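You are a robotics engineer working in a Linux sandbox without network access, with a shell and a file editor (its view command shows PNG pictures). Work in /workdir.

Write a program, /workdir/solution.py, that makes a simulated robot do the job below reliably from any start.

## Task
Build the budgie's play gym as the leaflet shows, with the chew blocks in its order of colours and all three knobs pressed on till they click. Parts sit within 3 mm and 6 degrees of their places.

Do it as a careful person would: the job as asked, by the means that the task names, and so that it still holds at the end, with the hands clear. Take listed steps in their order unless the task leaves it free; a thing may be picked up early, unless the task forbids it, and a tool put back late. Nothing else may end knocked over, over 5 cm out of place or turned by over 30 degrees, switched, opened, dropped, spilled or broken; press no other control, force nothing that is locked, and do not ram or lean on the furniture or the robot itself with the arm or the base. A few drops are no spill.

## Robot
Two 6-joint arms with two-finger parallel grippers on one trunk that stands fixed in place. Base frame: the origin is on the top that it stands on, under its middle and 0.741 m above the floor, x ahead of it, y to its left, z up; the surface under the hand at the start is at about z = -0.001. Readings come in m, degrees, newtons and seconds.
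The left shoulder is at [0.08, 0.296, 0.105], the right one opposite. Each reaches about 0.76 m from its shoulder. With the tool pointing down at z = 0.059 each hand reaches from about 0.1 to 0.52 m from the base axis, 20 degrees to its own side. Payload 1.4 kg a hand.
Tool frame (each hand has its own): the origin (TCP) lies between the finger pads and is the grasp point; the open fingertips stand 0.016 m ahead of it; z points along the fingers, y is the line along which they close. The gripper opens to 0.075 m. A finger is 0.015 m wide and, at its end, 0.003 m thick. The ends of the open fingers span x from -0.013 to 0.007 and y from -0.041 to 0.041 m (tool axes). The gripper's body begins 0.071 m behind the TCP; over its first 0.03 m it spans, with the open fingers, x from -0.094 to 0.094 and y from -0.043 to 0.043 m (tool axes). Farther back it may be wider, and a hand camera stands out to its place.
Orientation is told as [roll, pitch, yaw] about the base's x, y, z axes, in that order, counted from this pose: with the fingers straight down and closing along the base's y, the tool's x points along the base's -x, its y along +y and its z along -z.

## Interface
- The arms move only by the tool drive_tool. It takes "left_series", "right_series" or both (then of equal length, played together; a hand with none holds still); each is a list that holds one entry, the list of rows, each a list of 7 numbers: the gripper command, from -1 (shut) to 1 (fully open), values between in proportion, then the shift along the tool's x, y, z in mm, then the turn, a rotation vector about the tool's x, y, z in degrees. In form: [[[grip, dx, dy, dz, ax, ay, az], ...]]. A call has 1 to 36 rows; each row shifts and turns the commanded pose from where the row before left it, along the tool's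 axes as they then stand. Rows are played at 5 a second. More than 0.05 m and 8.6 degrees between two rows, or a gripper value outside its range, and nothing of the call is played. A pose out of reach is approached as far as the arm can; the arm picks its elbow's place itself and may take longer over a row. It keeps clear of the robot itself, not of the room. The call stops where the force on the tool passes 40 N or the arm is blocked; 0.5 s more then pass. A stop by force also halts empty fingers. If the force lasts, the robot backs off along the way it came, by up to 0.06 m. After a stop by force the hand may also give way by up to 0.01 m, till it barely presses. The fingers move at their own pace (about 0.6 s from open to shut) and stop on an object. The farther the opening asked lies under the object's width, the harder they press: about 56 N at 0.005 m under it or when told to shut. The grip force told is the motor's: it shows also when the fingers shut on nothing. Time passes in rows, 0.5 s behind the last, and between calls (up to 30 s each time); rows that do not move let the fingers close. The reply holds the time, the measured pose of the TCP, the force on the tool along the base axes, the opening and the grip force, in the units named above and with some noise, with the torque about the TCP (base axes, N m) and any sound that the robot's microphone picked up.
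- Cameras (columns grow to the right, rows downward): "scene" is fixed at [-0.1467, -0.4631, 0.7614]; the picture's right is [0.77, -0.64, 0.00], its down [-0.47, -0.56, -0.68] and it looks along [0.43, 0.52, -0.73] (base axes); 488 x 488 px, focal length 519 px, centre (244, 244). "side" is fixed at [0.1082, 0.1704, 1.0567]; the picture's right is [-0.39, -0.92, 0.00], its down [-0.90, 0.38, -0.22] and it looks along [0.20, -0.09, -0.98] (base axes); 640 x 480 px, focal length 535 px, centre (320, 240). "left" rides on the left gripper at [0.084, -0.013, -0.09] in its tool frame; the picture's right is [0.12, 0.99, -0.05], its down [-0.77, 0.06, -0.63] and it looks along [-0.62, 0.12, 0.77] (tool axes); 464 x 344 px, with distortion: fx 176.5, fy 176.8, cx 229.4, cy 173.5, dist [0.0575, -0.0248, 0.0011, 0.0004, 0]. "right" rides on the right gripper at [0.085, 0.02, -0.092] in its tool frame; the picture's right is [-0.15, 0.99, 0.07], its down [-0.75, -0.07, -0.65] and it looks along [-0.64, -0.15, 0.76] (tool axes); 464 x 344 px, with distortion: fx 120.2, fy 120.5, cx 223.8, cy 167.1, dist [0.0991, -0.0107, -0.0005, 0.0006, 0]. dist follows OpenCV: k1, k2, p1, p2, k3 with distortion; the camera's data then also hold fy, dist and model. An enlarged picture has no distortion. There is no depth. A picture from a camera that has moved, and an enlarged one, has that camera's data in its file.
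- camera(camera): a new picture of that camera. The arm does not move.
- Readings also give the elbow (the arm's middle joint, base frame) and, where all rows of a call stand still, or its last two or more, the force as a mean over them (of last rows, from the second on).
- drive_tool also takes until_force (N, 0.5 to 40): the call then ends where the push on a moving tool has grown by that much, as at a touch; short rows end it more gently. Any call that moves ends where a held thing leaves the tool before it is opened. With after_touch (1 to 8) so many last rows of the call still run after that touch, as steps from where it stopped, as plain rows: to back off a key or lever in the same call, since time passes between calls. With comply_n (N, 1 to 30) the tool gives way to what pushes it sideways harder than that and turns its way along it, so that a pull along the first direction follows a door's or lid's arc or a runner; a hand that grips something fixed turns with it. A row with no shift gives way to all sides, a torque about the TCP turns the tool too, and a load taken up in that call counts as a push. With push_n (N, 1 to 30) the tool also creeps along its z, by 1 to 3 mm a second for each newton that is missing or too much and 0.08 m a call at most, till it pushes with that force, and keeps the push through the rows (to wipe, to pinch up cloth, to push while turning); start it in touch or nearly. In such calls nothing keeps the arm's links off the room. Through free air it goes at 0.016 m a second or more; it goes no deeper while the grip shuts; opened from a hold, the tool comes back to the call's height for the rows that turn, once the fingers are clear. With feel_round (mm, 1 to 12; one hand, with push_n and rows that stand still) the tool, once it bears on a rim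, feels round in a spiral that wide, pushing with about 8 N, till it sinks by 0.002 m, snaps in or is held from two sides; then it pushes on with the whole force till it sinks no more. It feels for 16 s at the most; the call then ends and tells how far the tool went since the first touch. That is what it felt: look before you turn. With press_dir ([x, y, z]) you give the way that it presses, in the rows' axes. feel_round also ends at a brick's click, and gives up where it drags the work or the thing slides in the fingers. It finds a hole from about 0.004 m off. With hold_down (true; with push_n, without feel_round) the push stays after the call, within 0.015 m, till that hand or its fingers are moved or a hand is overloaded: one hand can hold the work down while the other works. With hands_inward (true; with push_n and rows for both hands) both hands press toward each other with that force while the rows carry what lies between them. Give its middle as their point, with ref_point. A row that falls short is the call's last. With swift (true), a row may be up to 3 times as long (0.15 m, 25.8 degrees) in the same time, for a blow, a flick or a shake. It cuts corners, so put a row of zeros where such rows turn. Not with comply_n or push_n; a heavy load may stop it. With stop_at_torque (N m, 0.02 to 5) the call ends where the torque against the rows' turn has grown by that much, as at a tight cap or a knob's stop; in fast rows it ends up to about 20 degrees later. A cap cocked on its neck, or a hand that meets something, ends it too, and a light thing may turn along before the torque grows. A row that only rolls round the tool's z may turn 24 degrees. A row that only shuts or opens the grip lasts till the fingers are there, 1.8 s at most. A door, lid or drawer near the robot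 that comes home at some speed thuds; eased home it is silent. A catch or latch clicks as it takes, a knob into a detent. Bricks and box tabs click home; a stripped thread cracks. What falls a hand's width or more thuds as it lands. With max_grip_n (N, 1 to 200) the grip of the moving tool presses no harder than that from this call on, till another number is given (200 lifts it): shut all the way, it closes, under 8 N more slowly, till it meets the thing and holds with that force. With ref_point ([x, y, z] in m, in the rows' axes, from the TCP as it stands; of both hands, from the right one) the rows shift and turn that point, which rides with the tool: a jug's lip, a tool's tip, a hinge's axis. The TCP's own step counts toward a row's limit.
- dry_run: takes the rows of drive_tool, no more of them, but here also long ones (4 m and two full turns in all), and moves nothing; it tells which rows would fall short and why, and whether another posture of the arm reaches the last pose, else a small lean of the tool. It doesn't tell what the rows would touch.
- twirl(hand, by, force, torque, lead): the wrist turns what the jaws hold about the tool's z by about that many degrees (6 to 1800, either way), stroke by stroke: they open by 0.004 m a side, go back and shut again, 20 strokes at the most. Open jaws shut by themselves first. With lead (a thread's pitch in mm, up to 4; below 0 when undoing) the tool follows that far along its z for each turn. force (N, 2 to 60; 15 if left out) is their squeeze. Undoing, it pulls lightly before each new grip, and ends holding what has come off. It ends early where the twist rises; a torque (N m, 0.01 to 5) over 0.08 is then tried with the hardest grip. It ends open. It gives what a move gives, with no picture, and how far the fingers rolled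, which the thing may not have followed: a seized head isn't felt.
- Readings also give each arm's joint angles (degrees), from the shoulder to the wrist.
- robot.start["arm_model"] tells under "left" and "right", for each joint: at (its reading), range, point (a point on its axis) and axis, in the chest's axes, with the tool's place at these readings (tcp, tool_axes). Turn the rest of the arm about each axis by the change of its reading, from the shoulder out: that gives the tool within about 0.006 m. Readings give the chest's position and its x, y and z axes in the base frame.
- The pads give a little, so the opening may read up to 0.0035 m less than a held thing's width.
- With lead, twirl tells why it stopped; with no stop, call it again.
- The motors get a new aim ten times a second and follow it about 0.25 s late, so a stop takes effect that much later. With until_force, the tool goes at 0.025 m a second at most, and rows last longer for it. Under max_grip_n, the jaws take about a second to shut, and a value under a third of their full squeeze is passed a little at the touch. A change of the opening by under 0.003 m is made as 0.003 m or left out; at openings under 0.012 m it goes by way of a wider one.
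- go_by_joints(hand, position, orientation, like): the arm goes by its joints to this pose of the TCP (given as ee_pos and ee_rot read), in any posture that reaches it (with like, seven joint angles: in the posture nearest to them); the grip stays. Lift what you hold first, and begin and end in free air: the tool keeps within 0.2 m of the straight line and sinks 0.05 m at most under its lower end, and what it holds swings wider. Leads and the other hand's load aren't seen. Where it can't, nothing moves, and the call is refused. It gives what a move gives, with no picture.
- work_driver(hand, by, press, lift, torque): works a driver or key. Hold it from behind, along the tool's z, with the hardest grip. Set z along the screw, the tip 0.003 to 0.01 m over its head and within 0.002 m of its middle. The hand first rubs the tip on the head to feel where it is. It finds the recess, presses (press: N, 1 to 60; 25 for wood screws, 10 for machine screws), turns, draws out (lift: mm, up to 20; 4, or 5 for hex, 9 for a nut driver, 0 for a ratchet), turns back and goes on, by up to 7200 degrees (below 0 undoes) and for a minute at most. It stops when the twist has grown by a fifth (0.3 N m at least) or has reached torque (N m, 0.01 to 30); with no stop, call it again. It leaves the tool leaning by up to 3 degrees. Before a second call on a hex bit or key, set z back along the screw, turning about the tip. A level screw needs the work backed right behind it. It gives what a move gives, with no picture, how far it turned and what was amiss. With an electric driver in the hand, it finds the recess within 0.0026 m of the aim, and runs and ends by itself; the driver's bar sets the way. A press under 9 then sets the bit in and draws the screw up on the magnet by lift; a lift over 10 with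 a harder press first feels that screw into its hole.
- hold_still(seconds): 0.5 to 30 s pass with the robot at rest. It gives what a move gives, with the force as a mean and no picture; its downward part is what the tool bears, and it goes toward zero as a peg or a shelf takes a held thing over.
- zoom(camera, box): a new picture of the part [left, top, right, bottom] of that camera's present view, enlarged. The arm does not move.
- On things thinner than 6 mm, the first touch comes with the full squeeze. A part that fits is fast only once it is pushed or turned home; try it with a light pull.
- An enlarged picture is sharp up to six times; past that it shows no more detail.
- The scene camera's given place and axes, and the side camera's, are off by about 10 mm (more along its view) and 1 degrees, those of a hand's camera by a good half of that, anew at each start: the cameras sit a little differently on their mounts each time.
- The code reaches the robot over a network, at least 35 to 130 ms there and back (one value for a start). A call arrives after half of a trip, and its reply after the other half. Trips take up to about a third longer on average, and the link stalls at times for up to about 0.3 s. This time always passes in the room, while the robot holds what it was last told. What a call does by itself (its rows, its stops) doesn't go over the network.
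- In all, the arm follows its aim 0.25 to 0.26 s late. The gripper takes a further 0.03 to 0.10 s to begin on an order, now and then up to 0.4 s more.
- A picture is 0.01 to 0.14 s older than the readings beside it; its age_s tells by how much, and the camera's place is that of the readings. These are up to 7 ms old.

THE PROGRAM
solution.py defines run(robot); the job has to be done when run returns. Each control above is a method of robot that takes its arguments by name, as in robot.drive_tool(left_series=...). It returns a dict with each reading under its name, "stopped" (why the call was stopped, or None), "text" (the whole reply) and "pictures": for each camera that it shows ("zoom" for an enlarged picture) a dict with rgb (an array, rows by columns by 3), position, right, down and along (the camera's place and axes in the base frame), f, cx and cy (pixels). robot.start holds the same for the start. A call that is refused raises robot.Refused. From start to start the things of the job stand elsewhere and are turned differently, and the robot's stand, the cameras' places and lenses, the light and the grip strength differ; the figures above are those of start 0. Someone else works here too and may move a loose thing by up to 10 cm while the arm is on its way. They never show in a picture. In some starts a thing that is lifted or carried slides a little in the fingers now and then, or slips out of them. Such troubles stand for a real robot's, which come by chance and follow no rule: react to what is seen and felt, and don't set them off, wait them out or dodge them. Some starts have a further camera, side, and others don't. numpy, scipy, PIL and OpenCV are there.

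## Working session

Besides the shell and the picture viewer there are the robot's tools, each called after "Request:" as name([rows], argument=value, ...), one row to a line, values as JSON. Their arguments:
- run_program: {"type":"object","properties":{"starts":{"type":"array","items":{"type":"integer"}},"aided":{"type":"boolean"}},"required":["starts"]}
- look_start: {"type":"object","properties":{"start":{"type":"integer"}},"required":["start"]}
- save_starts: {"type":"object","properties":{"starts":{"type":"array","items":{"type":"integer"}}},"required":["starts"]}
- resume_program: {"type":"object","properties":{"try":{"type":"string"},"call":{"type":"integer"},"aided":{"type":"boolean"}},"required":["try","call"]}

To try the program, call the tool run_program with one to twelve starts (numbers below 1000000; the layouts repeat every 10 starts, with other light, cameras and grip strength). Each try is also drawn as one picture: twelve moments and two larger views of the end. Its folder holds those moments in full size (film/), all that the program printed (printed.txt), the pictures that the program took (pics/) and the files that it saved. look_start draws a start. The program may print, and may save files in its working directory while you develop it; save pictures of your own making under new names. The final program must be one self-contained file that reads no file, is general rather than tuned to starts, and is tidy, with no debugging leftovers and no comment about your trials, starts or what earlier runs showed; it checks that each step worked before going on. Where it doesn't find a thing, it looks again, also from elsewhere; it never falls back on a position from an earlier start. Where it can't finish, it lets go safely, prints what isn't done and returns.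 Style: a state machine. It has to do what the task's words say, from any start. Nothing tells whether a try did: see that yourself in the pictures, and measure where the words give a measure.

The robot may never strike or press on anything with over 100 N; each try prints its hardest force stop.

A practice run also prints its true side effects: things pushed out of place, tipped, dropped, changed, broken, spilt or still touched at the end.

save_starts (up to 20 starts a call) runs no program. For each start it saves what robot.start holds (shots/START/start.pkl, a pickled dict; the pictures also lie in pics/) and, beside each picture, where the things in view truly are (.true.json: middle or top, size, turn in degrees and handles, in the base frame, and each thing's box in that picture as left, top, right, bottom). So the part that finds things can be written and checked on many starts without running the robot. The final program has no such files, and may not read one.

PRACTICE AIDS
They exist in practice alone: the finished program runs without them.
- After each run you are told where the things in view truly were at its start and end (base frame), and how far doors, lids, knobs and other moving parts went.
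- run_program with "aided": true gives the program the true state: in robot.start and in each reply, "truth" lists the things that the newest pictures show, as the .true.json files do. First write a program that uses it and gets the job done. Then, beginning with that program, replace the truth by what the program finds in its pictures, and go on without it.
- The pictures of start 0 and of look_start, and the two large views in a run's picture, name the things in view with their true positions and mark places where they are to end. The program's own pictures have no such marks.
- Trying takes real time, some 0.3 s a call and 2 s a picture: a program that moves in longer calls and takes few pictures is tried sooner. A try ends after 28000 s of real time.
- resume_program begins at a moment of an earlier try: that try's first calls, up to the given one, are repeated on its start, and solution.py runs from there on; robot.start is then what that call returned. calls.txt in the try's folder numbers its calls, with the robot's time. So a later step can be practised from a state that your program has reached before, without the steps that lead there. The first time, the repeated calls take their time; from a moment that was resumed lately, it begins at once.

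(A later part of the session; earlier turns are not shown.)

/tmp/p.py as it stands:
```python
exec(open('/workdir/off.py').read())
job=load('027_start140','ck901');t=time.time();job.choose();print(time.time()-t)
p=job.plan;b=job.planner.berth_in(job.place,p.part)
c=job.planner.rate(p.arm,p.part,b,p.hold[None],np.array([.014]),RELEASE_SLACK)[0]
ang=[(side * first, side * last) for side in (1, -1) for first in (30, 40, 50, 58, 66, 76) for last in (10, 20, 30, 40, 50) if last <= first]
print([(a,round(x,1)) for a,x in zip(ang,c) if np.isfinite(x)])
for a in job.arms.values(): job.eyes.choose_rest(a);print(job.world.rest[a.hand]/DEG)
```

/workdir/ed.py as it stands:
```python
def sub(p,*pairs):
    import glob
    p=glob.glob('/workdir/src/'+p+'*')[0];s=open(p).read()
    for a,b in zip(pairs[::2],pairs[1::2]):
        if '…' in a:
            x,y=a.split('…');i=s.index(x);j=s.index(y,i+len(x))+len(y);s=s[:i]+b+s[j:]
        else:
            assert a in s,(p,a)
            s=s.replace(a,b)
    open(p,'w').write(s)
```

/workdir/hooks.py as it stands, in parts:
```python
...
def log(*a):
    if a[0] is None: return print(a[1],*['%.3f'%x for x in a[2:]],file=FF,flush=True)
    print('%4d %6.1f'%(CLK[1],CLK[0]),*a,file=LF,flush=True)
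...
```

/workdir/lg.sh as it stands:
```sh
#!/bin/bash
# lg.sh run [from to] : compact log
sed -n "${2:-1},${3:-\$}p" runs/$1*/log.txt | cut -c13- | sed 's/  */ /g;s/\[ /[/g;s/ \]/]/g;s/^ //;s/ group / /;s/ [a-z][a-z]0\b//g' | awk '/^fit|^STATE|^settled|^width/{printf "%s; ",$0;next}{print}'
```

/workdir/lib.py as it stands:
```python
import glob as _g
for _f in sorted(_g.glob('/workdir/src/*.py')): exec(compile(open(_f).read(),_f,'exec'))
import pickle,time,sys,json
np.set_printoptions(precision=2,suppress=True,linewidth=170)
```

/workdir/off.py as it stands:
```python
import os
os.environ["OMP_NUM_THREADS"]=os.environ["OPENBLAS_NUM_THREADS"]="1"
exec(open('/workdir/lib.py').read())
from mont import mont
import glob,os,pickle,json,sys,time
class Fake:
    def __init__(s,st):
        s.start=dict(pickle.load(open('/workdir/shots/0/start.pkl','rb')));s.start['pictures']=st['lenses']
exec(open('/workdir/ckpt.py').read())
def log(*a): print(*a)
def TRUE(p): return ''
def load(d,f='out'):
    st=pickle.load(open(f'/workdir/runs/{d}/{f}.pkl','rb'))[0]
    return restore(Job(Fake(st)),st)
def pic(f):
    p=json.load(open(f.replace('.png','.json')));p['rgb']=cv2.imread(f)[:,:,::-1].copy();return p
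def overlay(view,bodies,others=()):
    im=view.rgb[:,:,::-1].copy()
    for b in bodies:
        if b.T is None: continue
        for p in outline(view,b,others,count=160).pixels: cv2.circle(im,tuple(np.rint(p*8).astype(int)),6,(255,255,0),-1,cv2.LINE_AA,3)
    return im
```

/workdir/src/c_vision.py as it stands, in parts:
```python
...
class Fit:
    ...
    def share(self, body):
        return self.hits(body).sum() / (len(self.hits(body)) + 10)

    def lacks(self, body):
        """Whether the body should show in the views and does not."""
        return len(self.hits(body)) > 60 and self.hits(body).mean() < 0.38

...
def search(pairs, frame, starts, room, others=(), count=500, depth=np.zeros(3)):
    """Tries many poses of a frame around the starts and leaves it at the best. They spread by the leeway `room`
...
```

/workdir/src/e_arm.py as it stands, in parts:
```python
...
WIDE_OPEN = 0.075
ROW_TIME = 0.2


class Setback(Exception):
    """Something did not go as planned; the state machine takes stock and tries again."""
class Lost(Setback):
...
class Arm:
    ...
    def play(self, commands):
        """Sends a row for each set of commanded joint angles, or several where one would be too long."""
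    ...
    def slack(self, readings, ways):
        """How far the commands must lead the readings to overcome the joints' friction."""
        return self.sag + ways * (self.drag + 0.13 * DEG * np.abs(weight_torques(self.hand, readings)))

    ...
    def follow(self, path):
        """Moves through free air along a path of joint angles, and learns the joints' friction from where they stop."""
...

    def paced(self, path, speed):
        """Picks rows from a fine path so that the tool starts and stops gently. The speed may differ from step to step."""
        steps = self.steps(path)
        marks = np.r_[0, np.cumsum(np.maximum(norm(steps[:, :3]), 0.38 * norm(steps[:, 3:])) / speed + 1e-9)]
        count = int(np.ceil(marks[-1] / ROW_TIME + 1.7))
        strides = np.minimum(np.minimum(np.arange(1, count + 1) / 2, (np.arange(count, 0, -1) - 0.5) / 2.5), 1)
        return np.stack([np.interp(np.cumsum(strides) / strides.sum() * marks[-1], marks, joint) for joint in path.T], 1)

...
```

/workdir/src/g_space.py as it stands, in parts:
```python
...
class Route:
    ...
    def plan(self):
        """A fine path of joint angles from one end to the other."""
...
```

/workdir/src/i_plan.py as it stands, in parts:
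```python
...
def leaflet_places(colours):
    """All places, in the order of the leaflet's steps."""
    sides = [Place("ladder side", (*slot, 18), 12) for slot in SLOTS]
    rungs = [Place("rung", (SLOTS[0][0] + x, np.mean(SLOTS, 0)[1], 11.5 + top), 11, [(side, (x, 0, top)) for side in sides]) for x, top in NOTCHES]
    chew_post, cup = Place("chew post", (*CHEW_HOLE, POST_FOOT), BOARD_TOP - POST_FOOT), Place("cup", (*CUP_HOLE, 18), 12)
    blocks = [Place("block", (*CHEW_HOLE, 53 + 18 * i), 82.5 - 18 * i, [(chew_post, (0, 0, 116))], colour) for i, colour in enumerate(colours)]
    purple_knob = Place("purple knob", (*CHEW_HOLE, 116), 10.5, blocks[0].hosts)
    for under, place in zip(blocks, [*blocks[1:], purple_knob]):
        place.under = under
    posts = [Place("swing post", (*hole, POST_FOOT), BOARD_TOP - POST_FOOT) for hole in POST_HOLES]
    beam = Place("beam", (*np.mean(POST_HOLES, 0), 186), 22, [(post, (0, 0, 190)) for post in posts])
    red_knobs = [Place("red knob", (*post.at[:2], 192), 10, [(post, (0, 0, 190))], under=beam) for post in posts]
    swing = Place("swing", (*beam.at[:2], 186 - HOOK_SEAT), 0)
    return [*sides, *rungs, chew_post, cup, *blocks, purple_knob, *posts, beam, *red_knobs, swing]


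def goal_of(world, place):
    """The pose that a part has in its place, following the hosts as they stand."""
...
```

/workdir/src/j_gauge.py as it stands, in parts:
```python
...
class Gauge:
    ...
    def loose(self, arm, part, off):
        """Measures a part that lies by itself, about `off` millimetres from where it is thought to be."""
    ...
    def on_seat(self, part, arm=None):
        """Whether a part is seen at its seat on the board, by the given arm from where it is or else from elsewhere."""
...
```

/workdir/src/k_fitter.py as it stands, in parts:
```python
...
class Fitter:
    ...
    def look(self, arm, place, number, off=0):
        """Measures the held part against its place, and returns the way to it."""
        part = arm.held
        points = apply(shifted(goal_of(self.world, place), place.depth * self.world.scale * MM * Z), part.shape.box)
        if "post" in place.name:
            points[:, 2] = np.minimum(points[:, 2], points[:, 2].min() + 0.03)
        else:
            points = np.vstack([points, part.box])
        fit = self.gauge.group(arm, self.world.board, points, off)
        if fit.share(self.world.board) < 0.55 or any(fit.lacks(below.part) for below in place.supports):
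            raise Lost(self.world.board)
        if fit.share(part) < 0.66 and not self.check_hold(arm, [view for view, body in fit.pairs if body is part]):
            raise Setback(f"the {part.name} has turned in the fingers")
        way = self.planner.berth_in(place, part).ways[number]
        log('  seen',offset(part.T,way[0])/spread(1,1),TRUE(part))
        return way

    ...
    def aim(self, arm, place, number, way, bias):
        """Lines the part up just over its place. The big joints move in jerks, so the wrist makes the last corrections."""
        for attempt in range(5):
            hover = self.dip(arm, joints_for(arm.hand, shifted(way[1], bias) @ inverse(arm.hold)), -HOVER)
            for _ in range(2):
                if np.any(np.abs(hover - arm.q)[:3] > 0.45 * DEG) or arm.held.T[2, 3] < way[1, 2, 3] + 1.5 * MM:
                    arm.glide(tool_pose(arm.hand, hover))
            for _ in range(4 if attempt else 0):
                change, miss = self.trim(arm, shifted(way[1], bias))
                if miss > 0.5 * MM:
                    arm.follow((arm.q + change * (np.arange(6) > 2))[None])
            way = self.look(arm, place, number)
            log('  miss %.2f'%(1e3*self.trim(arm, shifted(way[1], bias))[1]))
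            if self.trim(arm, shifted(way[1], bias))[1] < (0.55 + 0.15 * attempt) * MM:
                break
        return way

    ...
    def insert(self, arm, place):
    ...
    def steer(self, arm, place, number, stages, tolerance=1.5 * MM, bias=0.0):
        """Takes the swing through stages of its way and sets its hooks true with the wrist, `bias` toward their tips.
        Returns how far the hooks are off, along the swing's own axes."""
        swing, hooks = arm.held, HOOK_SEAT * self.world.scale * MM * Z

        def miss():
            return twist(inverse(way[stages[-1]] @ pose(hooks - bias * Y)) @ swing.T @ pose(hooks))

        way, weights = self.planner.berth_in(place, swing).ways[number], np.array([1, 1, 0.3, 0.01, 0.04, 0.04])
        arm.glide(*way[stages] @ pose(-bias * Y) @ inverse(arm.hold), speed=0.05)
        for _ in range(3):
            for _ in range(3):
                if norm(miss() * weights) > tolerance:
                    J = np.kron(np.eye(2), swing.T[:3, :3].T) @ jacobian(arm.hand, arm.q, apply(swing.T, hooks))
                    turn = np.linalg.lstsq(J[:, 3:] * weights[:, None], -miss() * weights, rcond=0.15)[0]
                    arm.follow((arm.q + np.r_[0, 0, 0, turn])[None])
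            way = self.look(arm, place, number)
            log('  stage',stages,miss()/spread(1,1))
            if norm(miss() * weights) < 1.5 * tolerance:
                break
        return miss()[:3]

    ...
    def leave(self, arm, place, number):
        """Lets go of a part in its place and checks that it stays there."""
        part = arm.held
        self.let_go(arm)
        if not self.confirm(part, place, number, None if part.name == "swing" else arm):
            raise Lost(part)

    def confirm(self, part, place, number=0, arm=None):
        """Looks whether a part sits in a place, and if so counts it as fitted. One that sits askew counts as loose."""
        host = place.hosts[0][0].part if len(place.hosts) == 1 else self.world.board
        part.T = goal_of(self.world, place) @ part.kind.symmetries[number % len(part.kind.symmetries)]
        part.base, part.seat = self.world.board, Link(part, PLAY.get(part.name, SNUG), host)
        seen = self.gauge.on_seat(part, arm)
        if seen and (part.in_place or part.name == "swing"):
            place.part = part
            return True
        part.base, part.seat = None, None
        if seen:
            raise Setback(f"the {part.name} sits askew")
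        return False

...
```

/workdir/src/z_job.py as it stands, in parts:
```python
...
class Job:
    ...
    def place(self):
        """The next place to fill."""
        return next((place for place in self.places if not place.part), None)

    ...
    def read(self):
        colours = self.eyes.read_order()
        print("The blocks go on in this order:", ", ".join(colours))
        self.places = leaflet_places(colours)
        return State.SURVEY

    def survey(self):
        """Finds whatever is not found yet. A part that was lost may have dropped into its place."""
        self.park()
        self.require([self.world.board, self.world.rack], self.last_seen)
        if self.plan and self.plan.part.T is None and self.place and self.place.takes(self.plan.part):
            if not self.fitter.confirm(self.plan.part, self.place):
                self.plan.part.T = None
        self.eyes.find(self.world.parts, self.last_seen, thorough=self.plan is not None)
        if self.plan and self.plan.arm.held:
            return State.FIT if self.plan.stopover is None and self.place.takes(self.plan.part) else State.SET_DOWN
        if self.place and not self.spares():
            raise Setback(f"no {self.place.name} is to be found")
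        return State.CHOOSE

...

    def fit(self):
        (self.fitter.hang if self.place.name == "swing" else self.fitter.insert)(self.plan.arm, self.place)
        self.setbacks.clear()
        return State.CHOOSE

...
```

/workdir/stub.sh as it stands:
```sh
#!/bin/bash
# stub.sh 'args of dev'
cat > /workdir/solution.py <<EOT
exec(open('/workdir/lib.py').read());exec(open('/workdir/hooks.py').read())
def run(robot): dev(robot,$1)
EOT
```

```bash
cd /workdir && ./lg.sh 030
```

```text
anchor False [0.04 -0. 0. 0. -0. 0.04]
left 0 3 -0.09 [6.2 9.2 6.2 5.2 4.2 5.2]
left 0 4 -0.0 [1. 1.1 -0.9 -0.6 -0.9 -0.1]
left 0 5 0.0 [1. 0.7 -1.1 -1. -0.9 0.1]
left 0 4 -0.35 [1.5 1.5 -1.1 -1. -0.9 0.1]
left 0 5 -0.0 [1. 0.6 -0.9 -0.5 -0.6 0.4]
left 30 3 0.66 [1.2 1.2 -0.8 -1. -0.7 0.3]
left 30 4 0.0 [1.2 1.1 -0.8 -0.6 -0.9 0.1]
left 30 5 0.0 [0.8 0.8 -0.7 -0.7 -0.7 0.3]
left 30 4 -0.31 [1.3 1.7 -1.3 -0.9 -1.1 -0.1]
left 30 5 -0.04 [1.2 1.4 -0.3 -0.4 -0.4 0.6]
left 60 3 1.23 [1.3 1.2 -1. -1.2 -0.9 0.2]
left 60 4 0.0 [1.7 1.7 -0.8 -0. -0.5 0.2]
left 60 5 -0.0 [1.2 1.1 -0.7 -0.6 -0.7 0.5]
left 60 4 -0.18 [1.6 1.8 -0.7 -0.4 -0.2 0.6]
left 60 5 -0.07 [0.7 0.9 -0.3 -0.6 -0.6 0.4]
left 90 3 1.48 [1.3 1.3 -1. -1.4 -1.3 -0.2]
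left 90 4 0.0 [1.8 1.7 -0. -0.6 0. 0.8]
left 90 5 0.0 [0.8 0.7 -1. -0.8 -0.8 0.2]
left 90 4 0.0 [1.3 1.5 -0.3 -0.3 -0.9 0.3]
left 90 5 -0.08 [0.8 0.9 -0.8 -0.8 -0.8 0.1]
anchor False [-0.06 -0.02 0.01 0.01 0. -0.06]
right 0 3 -0.09 [6. 9. 6. 5. 4. 5.]
right 0 4 0.0 [0.8 0.9 -1. -0.9 -1. 0.]
right 0 5 -0.0 [1.1 0.9 -1.1 -1. -1.1 -0.]
right 0 4 -0.35 [1.4 1.3 -0.8 -1. -0.8 0.1]
right 0 5 -0.0 [1. 0.9 -0.8 -0.9 -0.9 0.1]
right 30 3 0.66 [0.7 1.1 -1.2 -1.2 -1.1 -0.2]
right 30 4 -0.0 [1. 0.9 -0.8 -0.6 -0.9 0.2]
right 30 5 0.0 [1.2 0.9 -0.8 -1. -1. -0.]
right 30 4 -0.31 [1.1 1.4 -1.1 -1.2 -1. 0.]
right 30 5 -0.04 [1.4 1. -0.6 -0.4 -0.5 0.5]
right 60 3 1.23 [1.4 1.5 -0.6 -0.6 -0.6 0.4]
right 60 4 -0.0 [1.3 1.3 -0.5 -0.7 -0.5 0.6]
right 60 5 0.0 [1.3 1. -0.7 -0.8 -0.9 0.2]
right 60 4 -0.18 [1.4 1.7 -0.6 -0.1 -0.3 0.7]
right 60 5 -0.07 [1.3 1.1 -0.8 -0.7 -0.5 0.4]
right 90 3 1.48 [1.8 1.3 -1. -1.2 -1.4 -0.3]
right 90 4 -0.0 [1.1 1.3 -0.7 -0.4 -0.6 0.3]
right 90 5 -0.0 [0.9 1.1 -0.9 -1.1 -1. 0.]
right 90 4 0.0 [1.4 1.2 -0.5 -0.3 -0.6 0.3]
right 90 5 -0.08 [0.8 1.1 -0.9 -1.1 -0.9 0.1]
```

```bash
cd /workdir && cat > /tmp/e.py <<'E'
import sys;sys.path.insert(0,'/workdir')
from ed import sub
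sub('e','0.13 * DEG * np.abs(weight_torques','DRAG_BY_LOAD * np.abs(weight_torques',
'ROW_TIME = 0.2\n','ROW_TIME = 0.2\nDRAG_BY_LOAD = np.array([0.13, 0.13, 0.13, 0.3, 0.7, 0.7]) * DEG  # for each newton metre\n',
'''    def paced(self''','''    def flex(self, turn):
        """Turns the wrist's three joints by small angles. One that already lags far behind its command keeps that lag."""
        turn = np.r_[0, 0, 0, turn]
        way = np.sign(turn) * (np.abs(turn) > 0.07 * DEG)
        lead = way * np.maximum(way * self.slack(self.reading, 0.8 * way), way * (self.command - self.reading))
        self.play(np.tile(np.where(way != 0, self.reading + turn + lead, self.command), (2, 1)))

    def paced(self''')
sub('k','arm.follow((arm.q + change * (np.arange(6) > 2))[None])','arm.flex(change[3:])',
'''                    turn = np.linalg.lstsq(J[:, 3:] * weights[:, None], -miss() * weights, rcond=0.15)[0]
                    arm.follow((arm.q + np.r_[0, 0, 0, turn])[None])
''','''                    arm.flex(np.linalg.lstsq(J[:, 3:] * weights[:, None], -miss() * weights, rcond=0.15)[0])
''',
'''        if fit.share(self.world.board) < 0.55 or any(fit.lacks(below.part) for below in place.supports):
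''','''        may_rock = place.name == "swing" and not off
        if fit.share(self.world.board) < 0.55 or not may_rock and any(fit.lacks(below.part) for below in place.supports):
''',
'''        seen = self.gauge.on_seat(part, arm)…        return False
''','''        seen = False
        try:
            seen = self.gauge.on_seat(part, arm)
        finally:
            if seen and (part.in_place or part.name == "swing"):
                place.part = part
            else:
                part.T, part.base, part.seat = part.T if seen else None, None, None
        return place.part is part
''',
'''        if not self.confirm(part, place, number, None if part.name == "swing" else arm):
            raise Lost(part)
''','''        if not self.confirm(part, place, number, None if part.name == "swing" else arm):
            raise Setback(f"the {part.name} did not stay in its place")
''','One that sits askew counts as loose."""','Else it is loose or lost."""')
sub('i','186 - HOOK_SEAT), 0)','186 - HOOK_SEAT), 0, under=beam)')
sub('z','''            if not self.fitter.confirm(self.plan.part, self.place):
                self.plan.part.T = None
''','''            self.fitter.confirm(self.plan.part, self.place)
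''','''    def fit(self):
''','''    def fit(self):
        self.last_seen = goal_of(self.world, self.place)[:3, 3]
''')
E
python3 /tmp/e.py; python3 /tmp/p.py | head -2; ./stub.sh ""
cat > judge.py <<'E'
import sys,glob,pickle,numpy as np,re
for d in sorted(glob.glob('runs/%s_*'%sys.argv[1])):
    L=open(d+'/log.txt').read().split('\n')
    print(d[5:],L[-2][:12],'|',[l[12:].strip() for l in L if 'FINAL' in l])
    for l in L:
        if re.search('SETBACK|GONE|HALT|SOUND (?!snap)',l): print('    ',re.sub(' +',' ',l[:4]+l[11:200]))
E
```

```text
PLACE swing left 5.8 
0.8166470527648926
```

Request:
run_program(starts=[150,151,152,153,154,155,156,157,158,159], aided=true)

```text
start 150: the program ran to its end; ended at 1092 s after 1120 calls; force stops 0; side effects: none; picture: runs/031_start150/film.png
truly, at the start (base frame, m): play gym board middle [0.304, 0.16, 0.015], turned -174.0 degrees; swing post middle [0.485, 0.461, 0.103], turned -79.0 degrees; swing post middle [0.47, 0.34, 0.103], turned 99.0 degrees; top beam middle [0.214, 0.35, 0.006], turned 170.0 degrees; yellow swing middle [0.394, -0.272, 0.009], turned -78.0 degrees; ladder side middle [0.422, 0.407, 0.054], turned 83.0 degrees; ladder side middle [0.371, 0.413, 0.054], turned 83.0 degrees; ladder rung middle [0.162, 0.004, 0.006], turned -96.0 degrees; ladder rung middle [0.256, -0.044, 0.006], turned -99.0 degrees; ladder rung middle [0.204, -0.138, 0.006], turned -90.0 degrees; chew post middle [0.477, 0.4, 0.065], turned -113.0 degrees; orange chew block middle [0.447, -0.07, 0.009], turned -83.0 degrees; blue chew block middle [0.345, -0.116, 0.009], turned -23.0 degrees; green chew block middle [0.183, -0.315, 0.009], turned 71.0 degrees; pink chew block middle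 [0.502, -0.142, 0.009], turned -118.0 degrees; treat cup middle [0.398, -0.167, 0.017], turned -155.0 degrees
truly, at the end (base frame, m): play gym board middle [0.304, 0.16, 0.015], turned -174.0 degrees; swing post middle [0.285, 0.098, 0.107], turned -141.0 degrees; swing post middle [0.427, 0.114, 0.107], turned 67.0 degrees; top beam middle [0.356, 0.106, 0.189], turned -174.0 degrees; yellow swing middle [0.356, 0.106, 0.147], turned -174.0 degrees; ladder side middle [0.352, 0.231, 0.061], turned -174.0 degrees; ladder side middle [0.359, 0.17, 0.061], turned -174.0 degrees; ladder rung middle [0.319, 0.197, 0.097], turned 6.0 degrees; ladder rung middle [0.391, 0.205, 0.048], turned -174.0 degrees; ladder rung middle [0.355, 0.2, 0.072], turned -174.0 degrees; chew post middle [0.207, 0.103, 0.069], turned -144.0 degrees; orange chew block middle [0.207, 0.103, 0.053], turned 7.0 degrees; blue chew block middle [0.207, 0.103, 0.072], turned 6.0 degrees; green chew block middle [0.208, 0.103, 0.09], turned 94.0 degrees; pink chew block middle [0.208, 0.104, 0.109], turned -83.0 degrees; treat cup middle [0.206, 0.193, 0.035], turned -104.0 degrees
The blocks go on in this order: orange, blue, green, pink
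FIT: the board is not where it was
The play gym is built.

start 151: the program ran to its end; ended at 1169 s after 1032 calls; force stops 0; side effects: none; picture: runs/031_start151/film.png
truly, at the start (base frame, m): play gym board middle [0.39, -0.235, 0.013], turned -69.0 degrees; swing post middle [0.438, 0.143, 0.095], turned 66.0 degrees; swing post middle [0.468, 0.034, 0.095], turned -122.0 degrees; top beam middle [0.144, -0.107, 0.004], turned -23.0 degrees; yellow swing middle [0.548, -0.481, 0.008], turned -52.0 degrees; ladder side middle [0.403, 0.075, 0.05], turned 105.0 degrees; ladder side middle [0.358, 0.062, 0.05], turned 105.0 degrees; ladder rung middle [0.252, -0.38, 0.005], turned -85.0 degrees; ladder rung middle [0.341, -0.453, 0.005], turned -58.0 degrees; ladder rung middle [0.414, -0.547, 0.005], turned -37.0 degrees; chew post middle [0.453, 0.088, 0.059], turned 86.0 degrees; orange chew block middle [0.546, -0.305, 0.007], turned -128.0 degrees; blue chew block middle [0.208, -0.582, 0.007], turned -78.0 degrees; green chew block middle [0.535, -0.372, 0.007], turned -72.0 degrees; pink chew block middle [0.189, -0.334, 0.007], turned 160.0 degrees; treat cup middle [0.406, -0.709, 0.015], turned -165.0 degrees
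truly, at the end (base frame, m): play gym board middle [0.39, -0.235, 0.013], turned -69.0 degrees; swing post middle [0.44, 0.143, 0.095], turned 66.0 degrees; swing post middle [0.469, 0.034, 0.095], turned -122.0 degrees; top beam middle [0.144, -0.107, 0.004], turned -23.0 degrees; yellow swing middle [0.548, -0.481, 0.008], turned -52.0 degrees; ladder side middle [0.315, -0.21, 0.055], turned -69.0 degrees; ladder side middle [0.367, -0.189, 0.055], turned -69.0 degrees; ladder rung middle [0.353, -0.231, 0.088], turned -69.0 degrees; ladder rung middle [0.328, -0.168, 0.043], turned -69.0 degrees; ladder rung middle [0.341, -0.2, 0.066], turned -69.0 degrees; chew post middle [0.463, -0.308, 0.063], turned 80.0 degrees; orange chew block middle [0.546, -0.305, 0.007], turned -128.0 degrees; blue chew block middle [0.208, -0.582, 0.007], turned -78.0 degrees; green chew block middle [0.535, -0.372, 0.007], turned -72.0 degrees; pink chew block middle [0.189, -0.334, 0.007], turned 160.0 degrees; treat cup middle [0.406, -0.709, 0.015], turned -165.0 degrees
The blocks go on in this order: orange, blue, green, pink
CHOOSE: the cup is not where it was
PICK: the cup is not where it was
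SURVEY: no cup is to be found
SURVEY: no cup is to be found
SURVEY: no cup is to be found
SURVEY: no cup is to be found
SURVEY: no cup is to be found
SURVEY: no cup is to be found
SURVEY: no cup is to be found
Not done: cup, block, block, block, block, purple knob, swing post, swing post, beam, red knob, red knob, swing

start 152: the program ran to its end; ended at 990 s after 886 calls; force stops 0; side effects: none; picture: runs/031_start152/film.png
truly, at the start (base frame, m): play gym board middle [0.247, 0.053, 0.013], turned -121.0 degrees; swing post middle [0.487, 0.243, 0.096], turned 108.0 degrees; swing post middle [0.501, 0.298, 0.096], turned 71.0 degrees; top beam middle [0.236, 0.301, 0.005], turned 133.0 degrees; yellow swing middle [0.403, -0.354, 0.008], turned -99.0 degrees; ladder side middle [0.451, 0.311, 0.05], turned 76.0 degrees; ladder side middle [0.405, 0.323, 0.05], turned 76.0 degrees; ladder rung middle [0.188, -0.157, 0.006], turned -80.0 degrees; ladder rung middle [0.304, -0.188, 0.006], turned -97.0 degrees; ladder rung middle [0.251, -0.254, 0.006], turned -78.0 degrees; chew post middle [0.516, 0.353, 0.06], turned 151.0 degrees; blue chew block middle [0.447, -0.146, 0.008], turned -107.0 degrees; orange chew block middle [0.43, -0.061, 0.008], turned 71.0 degrees; green chew block middle [0.346, -0.106, 0.008], turned 110.0 degrees; pink chew block middle [0.05, -0.109, 0.008], turned -100.0 degrees; treat cup middle [0.318, -0.311, 0.015], turned -110.0 degrees
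truly, at the end (base frame, m): play gym board middle [0.247, 0.053, 0.013], turned -121.0 degrees; swing post middle [0.351, 0.117, 0.099], turned 92.0 degrees; swing post middle [0.282, 0.004, 0.099], turned 26.0 degrees; top beam middle [0.316, 0.061, 0.175], turned -122.0 degrees; yellow swing middle [0.315, 0.061, 0.136], turned -122.0 degrees; ladder side middle [0.223, 0.129, 0.056], turned -121.0 degrees; ladder side middle [0.273, 0.098, 0.056], turned -121.0 degrees; ladder rung middle [0.265, 0.143, 0.044], turned -122.0 degrees; ladder rung middle [0.249, 0.113, 0.067], turned -121.0 degrees; ladder rung middle [0.233, 0.083, 0.09], turned 59.0 degrees; chew post middle [0.234, -0.05, 0.064], turned 103.0 degrees; blue chew block middle [0.234, -0.049, 0.049], turned -123.0 degrees; orange chew block middle [0.234, -0.049, 0.066], turned 58.0 degrees; green chew block middle [0.234, -0.049, 0.083], turned 147.0 degrees; pink chew block middle [0.234, -0.05, 0.1], turned 148.0 degrees; treat cup middle [0.167, 0.0, 0.032], turned -38.0 degrees
The blocks go on in this order: blue, orange, green, pink
The play gym is built.

start 153: the program ran to its end; ended at 1201 s after 1214 calls; force stops 0; side effects: none; picture: runs/031_start153/film.png
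truly, at the start (base frame, m): play gym board middle [0.349, 0.093, 0.007], turned -106.0 degrees; swing post middle [0.55, 0.273, 0.099], turned -58.0 degrees; swing post middle [0.567, 0.334, 0.099], turned 131.0 degrees; top beam middle [0.329, 0.441, -0.003], turned 154.0 degrees; yellow swing middle [0.379, -0.319, 0.001], turned -123.0 degrees; ladder side middle [0.511, 0.35, 0.048], turned 75.0 degrees; ladder side middle [0.46, 0.364, 0.048], turned 75.0 degrees; ladder rung middle [0.161, 0.037, -0.002], turned -90.0 degrees; ladder rung middle [0.293, -0.122, -0.002], turned -106.0 degrees; ladder rung middle [0.287, -0.186, -0.002], turned -93.0 degrees; chew post middle [0.584, 0.396, 0.059], turned 7.0 degrees; blue chew block middle [0.181, 0.112, 0.0], turned 104.0 degrees; orange chew block middle [0.24, -0.318, 0.0], turned 58.0 degrees; green chew block middle [0.299, -0.253, 0.0], turned -96.0 degrees; pink chew block middle [0.49, 0.062, 0.0], turned -105.0 degrees; treat cup middle [0.514, 0.152, 0.009], turned 24.0 degrees
truly, at the end (base frame, m): play gym board middle [0.349, 0.093, 0.007], turned -106.0 degrees; swing post middle [0.442, 0.192, 0.103], turned -73.0 degrees; swing post middle [0.4, 0.05, 0.103], turned 105.0 degrees; top beam middle [0.421, 0.121, 0.188], turned 74.0 degrees; yellow swing middle [0.421, 0.117, 0.144], turned -106.0 degrees; ladder side middle [0.3, 0.168, 0.054], turned -106.0 degrees; ladder side middle [0.361, 0.15, 0.054], turned -106.0 degrees; ladder rung middle [0.321, 0.121, 0.092], turned -107.0 degrees; ladder rung middle [0.342, 0.195, 0.041], turned -106.0 degrees; ladder rung middle [0.331, 0.158, 0.067], turned -107.0 degrees; chew post middle [0.365, -0.022, 0.063], turned -24.0 degrees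; blue chew block middle [0.365, -0.023, 0.047], turned 165.0 degrees; orange chew block middle [0.365, -0.023, 0.066], turned 75.0 degrees; green chew block middle [0.365, -0.022, 0.085], turned -16.0 degrees; pink chew block middle [0.364, -0.022, 0.104], turned -107.0 degrees; treat cup middle [0.278, 0.012, 0.028], turned 22.0 degrees
The blocks go on in this order: blue, orange, green, pink
PICK: the rung is not where it was
FIT: the board is not where it was
FIT: the board is not where it was
Built, but not seen to sit true: swing

start 154: the program ran to its end; ended at 1120 s after 1000 calls; force stops 0; side effects: none; picture: runs/031_start154/film.png
truly, at the start (base frame, m): play gym board middle [0.36, 0.182, 0.009], turned -116.0 degrees; swing post middle [0.59, 0.502, 0.096], turned 13.0 degrees; swing post middle [0.564, 0.448, 0.096], turned 25.0 degrees; top beam middle [0.519, 0.202, 0.0], turned 85.0 degrees; yellow swing middle [0.359, -0.195, 0.003], turned -76.0 degrees; ladder side middle [0.514, 0.472, 0.048], turned 64.0 degrees; ladder side middle [0.469, 0.493, 0.048], turned 64.0 degrees; ladder rung middle [0.282, -0.005, 0.0], turned -97.0 degrees; ladder rung middle [0.256, -0.042, 0.0], turned -117.0 degrees; ladder rung middle [0.24, -0.089, 0.0], turned -95.0 degrees; chew post middle [0.538, 0.394, 0.058], turned 115.0 degrees; blue chew block middle [0.443, -0.081, 0.003], turned -137.0 degrees; orange chew block middle [0.345, -0.081, 0.003], turned 157.0 degrees; green chew block middle [0.464, 0.083, 0.003], turned 153.0 degrees; pink chew block middle [0.501, -0.151, 0.003], turned 70.0 degrees; treat cup middle [0.134, 0.158, 0.011], turned -12.0 degrees
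truly, at the end (base frame, m): play gym board middle [0.36, 0.182, 0.009], turned -116.0 degrees; swing post middle [0.401, 0.134, 0.1], turned -32.0 degrees; swing post middle [0.463, 0.26, 0.1], turned -6.0 degrees; top beam middle [0.432, 0.196, 0.18], turned 64.0 degrees; yellow swing middle [0.359, -0.195, 0.003], turned -76.0 degrees; ladder side middle [0.326, 0.259, 0.054], turned -116.0 degrees; ladder side middle [0.38, 0.233, 0.054], turned -116.0 degrees; ladder rung middle [0.353, 0.246, 0.065], turned -116.0 degrees; ladder rung middle [0.368, 0.279, 0.041], turned -116.0 degrees; ladder rung middle [0.337, 0.214, 0.089], turned -116.0 degrees; chew post middle [0.357, 0.072, 0.062], turned 47.0 degrees; blue chew block middle [0.356, 0.072, 0.047], turned -126.0 degrees; orange chew block middle [0.357, 0.072, 0.065], turned 146.0 degrees; green chew block middle [0.356, 0.072, 0.083], turned 145.0 degrees; pink chew block middle [0.356, 0.072, 0.101], turned 155.0 degrees; treat cup middle [0.281, 0.117, 0.029], turned -34.0 degrees
The blocks go on in this order: blue, orange, green, pink
FIT: the board is not where it was
FIT: the board is not where it was
FIT: the board is not where it was
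FIT: the board is not where it was
FIT: the board is not where it was
FIT: the board is not where it was
FIT: the board is not where it was
FIT: the board is not where it was
FIT: the board is not where it was
Not done: red knob, red knob, swing

start 155: the program ran to its end; ended at 1166 s after 945 calls; force stops 0; side effects: none; picture: runs/031_start155/film.png
truly, at the start (base frame, m): play gym board middle [0.224, 0.109, 0.004], turned 168.0 degrees; swing post middle [0.544, 0.472, 0.087], turned -89.0 degrees; swing post middle [0.531, 0.36, 0.087], turned -73.0 degrees; top beam middle [0.23, 0.423, -0.004], turned 159.0 degrees; yellow swing middle [0.441, -0.232, 0.0], turned -97.0 degrees; ladder side middle [0.486, 0.422, 0.041], turned 83.0 degrees; ladder side middle [0.439, 0.427, 0.041], turned 83.0 degrees; ladder rung middle [0.268, -0.032, -0.003], turned -110.0 degrees; ladder rung middle [0.216, -0.082, -0.003], turned -81.0 degrees; ladder rung middle [0.209, -0.188, -0.003], turned -124.0 degrees; chew post middle [0.538, 0.416, 0.051], turned -11.0 degrees; orange chew block middle [0.562, -0.127, -0.001], turned -85.0 degrees; blue chew block middle [0.309, -0.155, -0.001], turned -163.0 degrees; green chew block middle [0.384, -0.139, -0.001], turned 82.0 degrees; pink chew block middle [0.49, -0.114, -0.001], turned 156.0 degrees; treat cup middle [0.121, -0.044, 0.006], turned -56.0 degrees
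truly, at the end (base frame, m): play gym board middle [0.224, 0.109, 0.004], turned 168.0 degrees; swing post middle [0.326, -0.067, 0.025], turned 19.0 degrees; swing post middle [0.203, -0.105, 0.001], turned 20.0 degrees; top beam middle [0.24, -0.014, 0.017], turned 18.0 degrees; yellow swing middle [0.106, -0.073, 0.0], turned 106.0 degrees; ladder side middle [0.288, 0.158, 0.047], turned 168.0 degrees; ladder side middle [0.275, 0.1, 0.047], turned 168.0 degrees; ladder rung middle [0.315, 0.122, 0.035], turned 168.0 degrees; ladder rung middle [0.281, 0.128, 0.058], turned -12.0 degrees; ladder rung middle [0.248, 0.134, 0.081], turned -12.0 degrees; chew post middle [0.123, 0.086, 0.055], turned -45.0 degrees; orange chew block middle [0.123, 0.086, 0.04], turned -102.0 degrees; blue chew block middle [0.124, 0.086, 0.057], turned -101.0 degrees; green chew block middle [0.123, 0.086, 0.074], turned 168.0 degrees; pink chew block middle [0.123, 0.086, 0.091], turned 168.0 degrees; treat cup middle [0.147, 0.166, 0.023], turned -48.0 degrees
The blocks go on in this order: orange, blue, green, pink
FIT: a pose was out of reach
FIT: the swing is not where it was
FIT: the swing is not seen in the fingers
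SET_DOWN: the swing is not seen in the fingers
FIT: the swing is not seen in the fingers
SET_DOWN: the swing is not seen in the fingers
FIT: the swing is not seen in the fingers
SET_DOWN: the swing is not seen in the fingers
FIT: the swing is not seen in the fingers
SET_DOWN: the swing is not seen in the fingers
Not done: swing

start 156: the program ran to its end; ended at 529 s after 326 calls; force stops 0; side effects: none; picture: runs/031_start156/film.png
truly, at the start (base frame, m): play gym board middle [0.334, -0.186, 0.009], turned -96.0 degrees; swing post middle [0.447, 0.118, 0.099], turned 134.0 degrees; swing post middle [0.435, -0.005, 0.099], turned -57.0 degrees; top beam middle [0.1, -0.066, 0.0], turned 111.0 degrees; yellow swing middle [0.462, -0.593, 0.004], turned -132.0 degrees; ladder side middle [0.385, 0.062, 0.049], turned 84.0 degrees; ladder side middle [0.334, 0.067, 0.049], turned 84.0 degrees; ladder rung middle [0.257, -0.405, 0.001], turned -88.0 degrees; ladder rung middle [0.34, -0.456, 0.001], turned -84.0 degrees; ladder rung middle [0.355, -0.489, 0.001], turned -77.0 degrees; chew post middle [0.441, 0.057, 0.06], turned 123.0 degrees; orange chew block middle [0.647, -0.497, 0.003], turned -158.0 degrees; blue chew block middle [0.463, -0.139, 0.003], turned 100.0 degrees; green chew block middle [0.182, -0.217, 0.003], turned 171.0 degrees; pink chew block middle [0.434, -0.428, 0.003], turned -130.0 degrees; treat cup middle [0.246, -0.522, 0.011], turned 18.0 degrees
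truly, at the end (base frame, m): play gym board middle [0.334, -0.186, 0.009], turned -96.0 degrees; swing post middle [0.447, 0.118, 0.099], turned 134.0 degrees; swing post middle [0.435, -0.005, 0.099], turned -57.0 degrees; top beam middle [0.1, -0.066, 0.0], turned 111.0 degrees; yellow swing middle [0.462, -0.593, 0.004], turned -132.0 degrees; ladder side middle [0.145, 0.153, -0.001], turned 166.0 degrees; ladder side middle [0.18, 0.196, 0.037], turned 79.0 degrees; ladder rung middle [0.257, -0.405, 0.001], turned -88.0 degrees; ladder rung middle [0.34, -0.456, 0.001], turned -84.0 degrees; ladder rung middle [0.355, -0.489, 0.001], turned -77.0 degrees; chew post middle [0.441, 0.057, 0.06], turned 123.0 degrees; orange chew block middle [0.647, -0.497, 0.003], turned -158.0 degrees; blue chew block middle [0.463, -0.139, 0.003], turned 100.0 degrees; green chew block middle [0.182, -0.217, 0.003], turned 171.0 degrees; pink chew block middle [0.434, -0.428, 0.003], turned -130.0 degrees; treat cup middle [0.246, -0.522, 0.011], turned 18.0 degrees
The blocks go on in this order: orange, blue, green, pink
PICK: the ladder side is not where it was
SET_DOWN: the ladder side is not seen in the fingers
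SET_DOWN: the ladder side is not seen in the fingers
SET_DOWN: the ladder side is not seen in the fingers
SET_DOWN: the ladder side is not seen in the fingers
SET_DOWN: the ladder side is not seen in the fingers
SET_DOWN: the ladder side is not seen in the fingers
SET_DOWN: the ladder side is not seen in the fingers
SET_DOWN: the ladder side is not seen in the fingers
Not done: ladder side, ladder side, rung, rung, rung, chew post, cup, block, block, block, block, purple knob, swing post, swing post, beam, red knob, red knob, swing

start 157: the program ran to its end; ended at 731 s after 533 calls; force stops 0; side effects: none; picture: runs/031_start157/film.png
truly, at the start (base frame, m): play gym board middle [0.344, 0.089, 0.013], turned -103.0 degrees; swing post middle [0.519, 0.313, 0.099], turned -146.0 degrees; swing post middle [0.493, 0.259, 0.099], turned 129.0 degrees; top beam middle [0.203, 0.303, 0.004], turned -84.0 degrees; yellow swing middle [0.388, -0.318, 0.008], turned -64.0 degrees; ladder side middle [0.47, 0.337, 0.052], turned 64.0 degrees; ladder side middle [0.426, 0.359, 0.052], turned 64.0 degrees; ladder rung middle [0.309, -0.102, 0.005], turned -126.0 degrees; ladder rung middle [0.25, -0.14, 0.005], turned -92.0 degrees; ladder rung middle [0.264, -0.192, 0.005], turned -99.0 degrees; chew post middle [0.545, 0.367, 0.062], turned 59.0 degrees; orange chew block middle [0.395, -0.175, 0.007], turned -122.0 degrees; blue chew block middle [0.023, -0.086, 0.007], turned 116.0 degrees; green chew block middle [0.25, -0.244, 0.007], turned 44.0 degrees; pink chew block middle [0.166, 0.01, 0.007], turned 124.0 degrees; treat cup middle [0.146, -0.148, 0.015], turned 8.0 degrees
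truly, at the end (base frame, m): play gym board middle [0.344, 0.089, 0.013], turned -103.0 degrees; swing post middle [0.52, 0.313, 0.099], turned -146.0 degrees; swing post middle [0.493, 0.26, 0.099], turned 129.0 degrees; top beam middle [0.203, 0.303, 0.004], turned -84.0 degrees; yellow swing middle [0.388, -0.318, 0.008], turned -64.0 degrees; ladder side middle [0.294, 0.156, 0.058], turned -103.0 degrees; ladder side middle [0.352, 0.143, 0.058], turned -103.0 degrees; ladder rung middle [0.331, 0.184, 0.045], turned -103.0 degrees; ladder rung middle [0.316, 0.115, 0.093], turned -103.0 degrees; ladder rung middle [0.323, 0.149, 0.069], turned -103.0 degrees; chew post middle [0.366, -0.017, 0.066], turned 42.0 degrees; orange chew block middle [0.366, -0.016, 0.051], turned -103.0 degrees; blue chew block middle [0.023, -0.086, 0.007], turned 116.0 degrees; green chew block middle [0.25, -0.244, 0.007], turned 44.0 degrees; pink chew block middle [0.166, 0.01, 0.007], turned 124.0 degrees; treat cup middle [0.283, 0.01, 0.033], turned 25.0 degrees
The blocks go on in this order: orange, blue, green, pink
PICK: a pose was out of reach
PICK: a pose was out of reach
PICK: a pose was out of reach
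PICK: a pose was out of reach
PICK: a pose was out of reach
PICK: a pose was out of reach
PICK: a pose was out of reach
PICK: a pose was out of reach
PICK: a pose was out of reach
Not done: block, block, block, purple knob, swing post, swing post, beam, red knob, red knob, swing

start 158: the program ran to its end; ended at 1198 s after 1041 calls; force stops 0; side effects: none; picture: runs/031_start158/film.png
truly, at the start (base frame, m): play gym board middle [0.376, 0.131, 0.014], turned -109.0 degrees; swing post middle [0.477, 0.358, 0.098], turned -45.0 degrees; swing post middle [0.453, 0.305, 0.098], turned 82.0 degrees; top beam middle [0.202, 0.283, 0.005], turned -129.0 degrees; yellow swing middle [0.43, -0.293, 0.009], turned -119.0 degrees; ladder side middle [0.429, 0.38, 0.052], turned 65.0 degrees; ladder side middle [0.385, 0.4, 0.052], turned 65.0 degrees; ladder rung middle [0.21, -0.039, 0.006], turned -87.0 degrees; ladder rung middle [0.302, -0.099, 0.006], turned -99.0 degrees; ladder rung middle [0.201, -0.177, 0.006], turned -124.0 degrees; chew post middle [0.502, 0.411, 0.062], turned -128.0 degrees; orange chew block middle [0.544, -0.131, 0.008], turned 16.0 degrees; blue chew block middle [0.189, 0.178, 0.008], turned 110.0 degrees; green chew block middle [0.295, -0.202, 0.008], turned -179.0 degrees; pink chew block middle [0.303, -0.3, 0.008], turned -96.0 degrees; treat cup middle [0.091, 0.045, 0.016], turned 130.0 degrees
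truly, at the end (base frame, m): play gym board middle [0.376, 0.131, 0.014], turned -109.0 degrees; swing post middle [0.421, 0.089, 0.102], turned -86.0 degrees; swing post middle [0.465, 0.218, 0.102], turned 55.0 degrees; top beam middle [0.444, 0.154, 0.18], turned 71.0 degrees; yellow swing middle [0.43, -0.293, 0.009], turned -119.0 degrees; ladder side middle [0.334, 0.201, 0.058], turned -109.0 degrees; ladder side middle [0.389, 0.182, 0.058], turned -109.0 degrees; ladder rung middle [0.373, 0.225, 0.045], turned -109.0 degrees; ladder rung middle [0.362, 0.191, 0.069], turned -109.0 degrees; ladder rung middle [0.35, 0.159, 0.092], turned -109.0 degrees; chew post middle [0.385, 0.025, 0.065], turned -144.0 degrees; orange chew block middle [0.386, 0.025, 0.051], turned 68.0 degrees; blue chew block middle [0.385, 0.025, 0.068], turned 69.0 degrees; green chew block middle [0.385, 0.025, 0.086], turned -110.0 degrees; pink chew block middle [0.385, 0.025, 0.103], turned -109.0 degrees; treat cup middle [0.307, 0.06, 0.033], turned 121.0 degrees
The blocks go on in this order: orange, blue, green, pink
FIT: the board is not where it was
FIT: the beam sits badly in the fingers
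FIT: the beam sits badly in the fingers
FIT: the beam sits badly in the fingers
FIT: the beam sits badly in the fingers
FIT: the board is not where it was
FIT: the board is not where it was
FIT: the board is not where it was
FIT: the board is not where it was
FIT: the board is not where it was
FIT: the board is not where it was
FIT: the board is not where it was
FIT: the board is not where it was
FIT: the board is not where it was
Not done: red knob, red knob, swing

start 159: the program ran to its end; ended at 1833 s after 1386 calls; force stops 0; side effects: none; picture: runs/031_start159/film.png
truly, at the start (base frame, m): play gym board middle [0.247, -0.117, 0.01], turned -173.0 degrees; swing post middle [0.432, 0.19, 0.098], turned -8.0 degrees; swing post middle [0.462, 0.071, 0.098], turned 52.0 degrees; top beam middle [0.129, 0.114, 0.0], turned 179.0 degrees; yellow swing middle [0.464, -0.497, 0.004], turned -130.0 degrees; ladder side middle [0.392, 0.117, 0.049], turned 104.0 degrees; ladder side middle [0.343, 0.104, 0.049], turned 104.0 degrees; ladder rung middle [0.289, -0.27, 0.001], turned -91.0 degrees; ladder rung middle [0.307, -0.375, 0.001], turned -106.0 degrees; ladder rung middle [0.371, -0.437, 0.001], turned -90.0 degrees; chew post middle [0.447, 0.13, 0.06], turned -175.0 degrees; blue chew block middle [0.262, -0.47, 0.004], turned 86.0 degrees; orange chew block middle [0.242, -0.388, 0.004], turned 135.0 degrees; green chew block middle [0.154, -0.582, 0.004], turned 88.0 degrees; pink chew block middle [0.394, -0.605, 0.004], turned -110.0 degrees; treat cup middle [0.139, -0.453, 0.012], turned -79.0 degrees
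truly, at the end (base frame, m): play gym board middle [0.248, -0.117, 0.01], turned -173.0 degrees; swing post middle [0.229, -0.179, 0.102], turned -60.0 degrees; swing post middle [0.371, -0.161, 0.102], turned 30.0 degrees; top beam middle [0.3, -0.17, 0.184], turned -173.0 degrees; yellow swing middle [0.3, -0.17, 0.142], turned -173.0 degrees; ladder side middle [0.296, -0.045, 0.056], turned -173.0 degrees; ladder side middle [0.304, -0.106, 0.061], turned -173.0 degrees; ladder rung middle [0.241, -0.166, 0.032], turned 54.0 degrees; ladder rung middle [0.3, -0.075, 0.071], turned 7.0 degrees; ladder rung middle [0.335, -0.07, 0.044], turned 6.0 degrees; chew post middle [0.152, -0.174, 0.064], turned 83.0 degrees; blue chew block middle [0.152, -0.174, 0.048], turned 90.0 degrees; orange chew block middle [0.152, -0.175, 0.067], turned -175.0 degrees; green chew block middle [0.152, -0.174, 0.085], turned -175.0 degrees; pink chew block middle [0.152, -0.175, 0.103], turned -84.0 degrees; treat cup middle [0.149, -0.085, 0.03], turned 78.0 degrees
CALIBRATE: a pose was out of reach
The blocks go on in this order: blue, orange, green, pink
FIT: the board is not where it was
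RECOVER: a pose was out of reach
INSPECT: the ladder side is no longer in its place
PICK: the fingers did not get round the part
PICK: the fingers did not get round the part
PICK: the fingers did not get round the part
PICK: the fingers did not get round the part
PICK: the fingers did not get round the part
PICK: the fingers did not get round the part
PICK: the ladder side is not where it was
SURVEY: no rung is to be found
Not done: rung, rung, rung
```

```bash
cd /workdir; python3 judge.py 031 | grep -v "SETBACK" | cut -c1-330 | uniq | head -40
```

```text
031_start150 1120 1091.6  | ['FINAL side 0.5/0 side 0.2/0 rung 1.1/0 rung 1.0/0 rung 0.8/0 post 0.6/0 cup 0.5/0 lock 0.6/0 lock 0.4/0 lock 0.5/2 lock 0.4/0 knob 0.7/1 post 0.2/0 post 0.3/0 beam 0.3/0 knob 0.1/0 knob 0.1/0 wing 1.4/0']
031_start151 1029 1156.7  | []
031_start152  886  990.2  | ['FINAL side 0.0/0 side 0.0/0 rung 0.0/0 rung 0.0/0 rung 0.0/0 post 0.4/0 cup 0.5/0 lock 0.3/2 lock 0.5/0 lock 0.2/1 lock 0.4/1 knob 0.5/1 post 0.1/0 post 0.4/0 beam 0.3/0 knob 0.0/0 knob 0.1/0 wing 2.4/2']
031_start153 1214 1201.3  | ['FINAL side 0.4/0 side 0.2/0 rung 1.1/0 rung 0.3/0 rung 1.9/0 post 0.5/0 cup 0.5/0 lock 2.2/2 lock 0.3/1 lock 0.6/0 lock 0.3/1 knob 0.8/0 post 0.3/0 post 0.4/0 beam 0.6/0 knob 0.0/0 knob 0.1/0 wing 4.3/1']
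031_start154  992 1105.5  | []
031_start155  942 1157.4  | []
      366 HALT ["right hand out of reach, approached as far as the arm can: row 9 (row 9: the arm would meet the robot's body; short by 0.004 m and 1.0 degrees)"] [79.89 30.1 86.62 31.61 -7.59 -9.5
      849 HALT [] [-14.67 -2.44 124.56 40.05 39.18 -17.21] [-41.18 30.12 55.73 65.99 -9.8 -55.55]
      898 SOUND thud
031_start156  322  520.2  | []
031_start157  529  718.5  | []
      448 HALT ["right hand out of reach, approached as far as the arm can: row 3 (row 3: the arm would meet the robot's body; short by 0.009 m and 0.0 degrees)"] [121.84 -6.36 137.54 46.15 13.01
      458 HALT ["right hand out of reach, approached as far as the arm can: row 4 (row 4: the arm would meet the robot's body; short by 0.009 m and 0.0 degrees)"] [122.05 -6.39 137.61 46.03 13.3 
      468 HALT ["right hand out of reach, approached as far as the arm can: row 3 (row 3: the arm would meet the robot's body; short by 0.007 m and 0.0 degrees)"] [129.86 -1.75 137.5 45.96 23.94
      478 HALT ["right hand out of reach, approached as far as the arm can: row 3 (row 3: the arm would meet the robot's body; short by 0.007 m and 0.0 degrees)"] [130.26 -2.03 137.72 45.71 24.04
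      488 HALT ["right hand out of reach, approached as far as the arm can: row 4 (row 4: the arm would meet the robot's body; short by 0.006 m and 0.0 degrees)"] [122.48 -6.85 137.86 45.88 13.56
      498 HALT ["right hand out of reach, approached as far as the arm can: row 3 (row 3: the arm would meet the robot's body; short by 0.005 m and 0.0 degrees)"] [130.23 -2.15 138.1 45.22 24.34
      507 HALT ["right hand out of reach, approached as far as the arm can: row 4 (row 4: the arm would meet the robot's body; short by 0.009 m and 0.0 degrees)"] [122.65 -6.9 137.99 45.65 12.13
      517 HALT ["right hand out of reach, approached as far as the arm can: row 6 (row 6: the arm would meet the robot's body; short by 0.01 m and 0.0 degrees)"] [122.67 -6.98 138.07 45.58 13.78 
      527 HALT ["right hand out of reach, approached as far as the arm can: row 6 (row 6: the arm would meet the robot's body; short by 0.01 m and 0.0 degrees)"] [122.31 -7.29 138.41 45.55 13.79 
031_start158 1034 1183.3  | []
031_start159 1383 1825.4  | []
      31 HALT ['left hand out of reach, approached as far as the arm can: row 16 (row 16: the arm would meet the other arm; short by 0.005 m and 0.0 degrees)'] [-95.15 25.07 60.87 70.71 -21.74 -
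      868 HALT ['left hand out of reach, approached as far as the arm can: row 3 (row 3: the arm would meet the other arm; short by 0.009 m and 2.0 degrees)'] [-96.71 25.4 70.24 65.63 -29.19 65
     1064 GONE ladder side
```

```bash
cd /workdir && for s in 150 153 154 158 159; do echo == $s; grep -B1 "SETBACK the board" runs/031_start$s/log.txt | grep fit | head -4 | cut -c1-5,13-150; done
```

```text
== 150
 610   fit 211 group bo77 si49 si45 ru46 ru20 ru26 bl83 po35 cu89 bl77
== 153
1042   fit 348 group bo52 si36 si12 ru50 ru78 ru65 po10 po6 kn9 kn13 bl86 bl41 bl79 bl86 po0 be79 cu95 kn77 sw68
1087   fit 363 group bo46 si42 si61 ru38 ru81 ru86 po78 po92 kn91 kn75 bl86 bl68 bl79 bl80 po0 be47 cu95 kn81 sw63
== 154
 784   fit 247 group bo0 si0 si0 ru0 ru0 ru0 po81 po0 bl0 bl0 bl0 bl0 po0 be86 cu0 kn0 kn92
 808   fit 253 group bo0 si0 si0 ru0 ru0 ru0 po84 po0 bl0 bl0 bl0 bl0 po0 be88 cu0 kn0 kn93
 834   fit 259 group bo0 si0 si0 ru0 ru0 ru0 po84 po0 bl0 bl0 bl0 bl0 po0 be86 cu0 kn0 kn93
 860   fit 265 group bo0 si0 si0 ru0 ru0 ru0 po83 po0 bl0 bl0 bl0 bl0 po0 be86 cu0 kn0 kn90
== 158
 511   fit 227 group bo91 si0 si72 ru0 ru0 ru69 bl88 bl81 po32 cu96 bl85
 822   fit 306 group bo0 si0 si0 ru0 ru0 ru0 po82 po26 bl0 bl0 bl0 bl0 po0 be84 cu0 kn0 kn88
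 851   fit 312 group bo0 si0 si0 ru0 ru0 ru0 po83 po71 bl0 bl0 bl0 bl0 po0 be83 cu0 kn0 kn91
 876   fit 318 group bo0 si0 si0 ru0 ru0 ru0 po81 po76 bl0 bl0 bl0 bl0 po0 be84 cu0 kn0 kn89
== 159
 852   fit 279 group bo0 si0 si0 ru0 ru0 ru0 po75 po0 bl0 bl0 bl0 bl0 po0 be88 cu0 kn0 kn89
```

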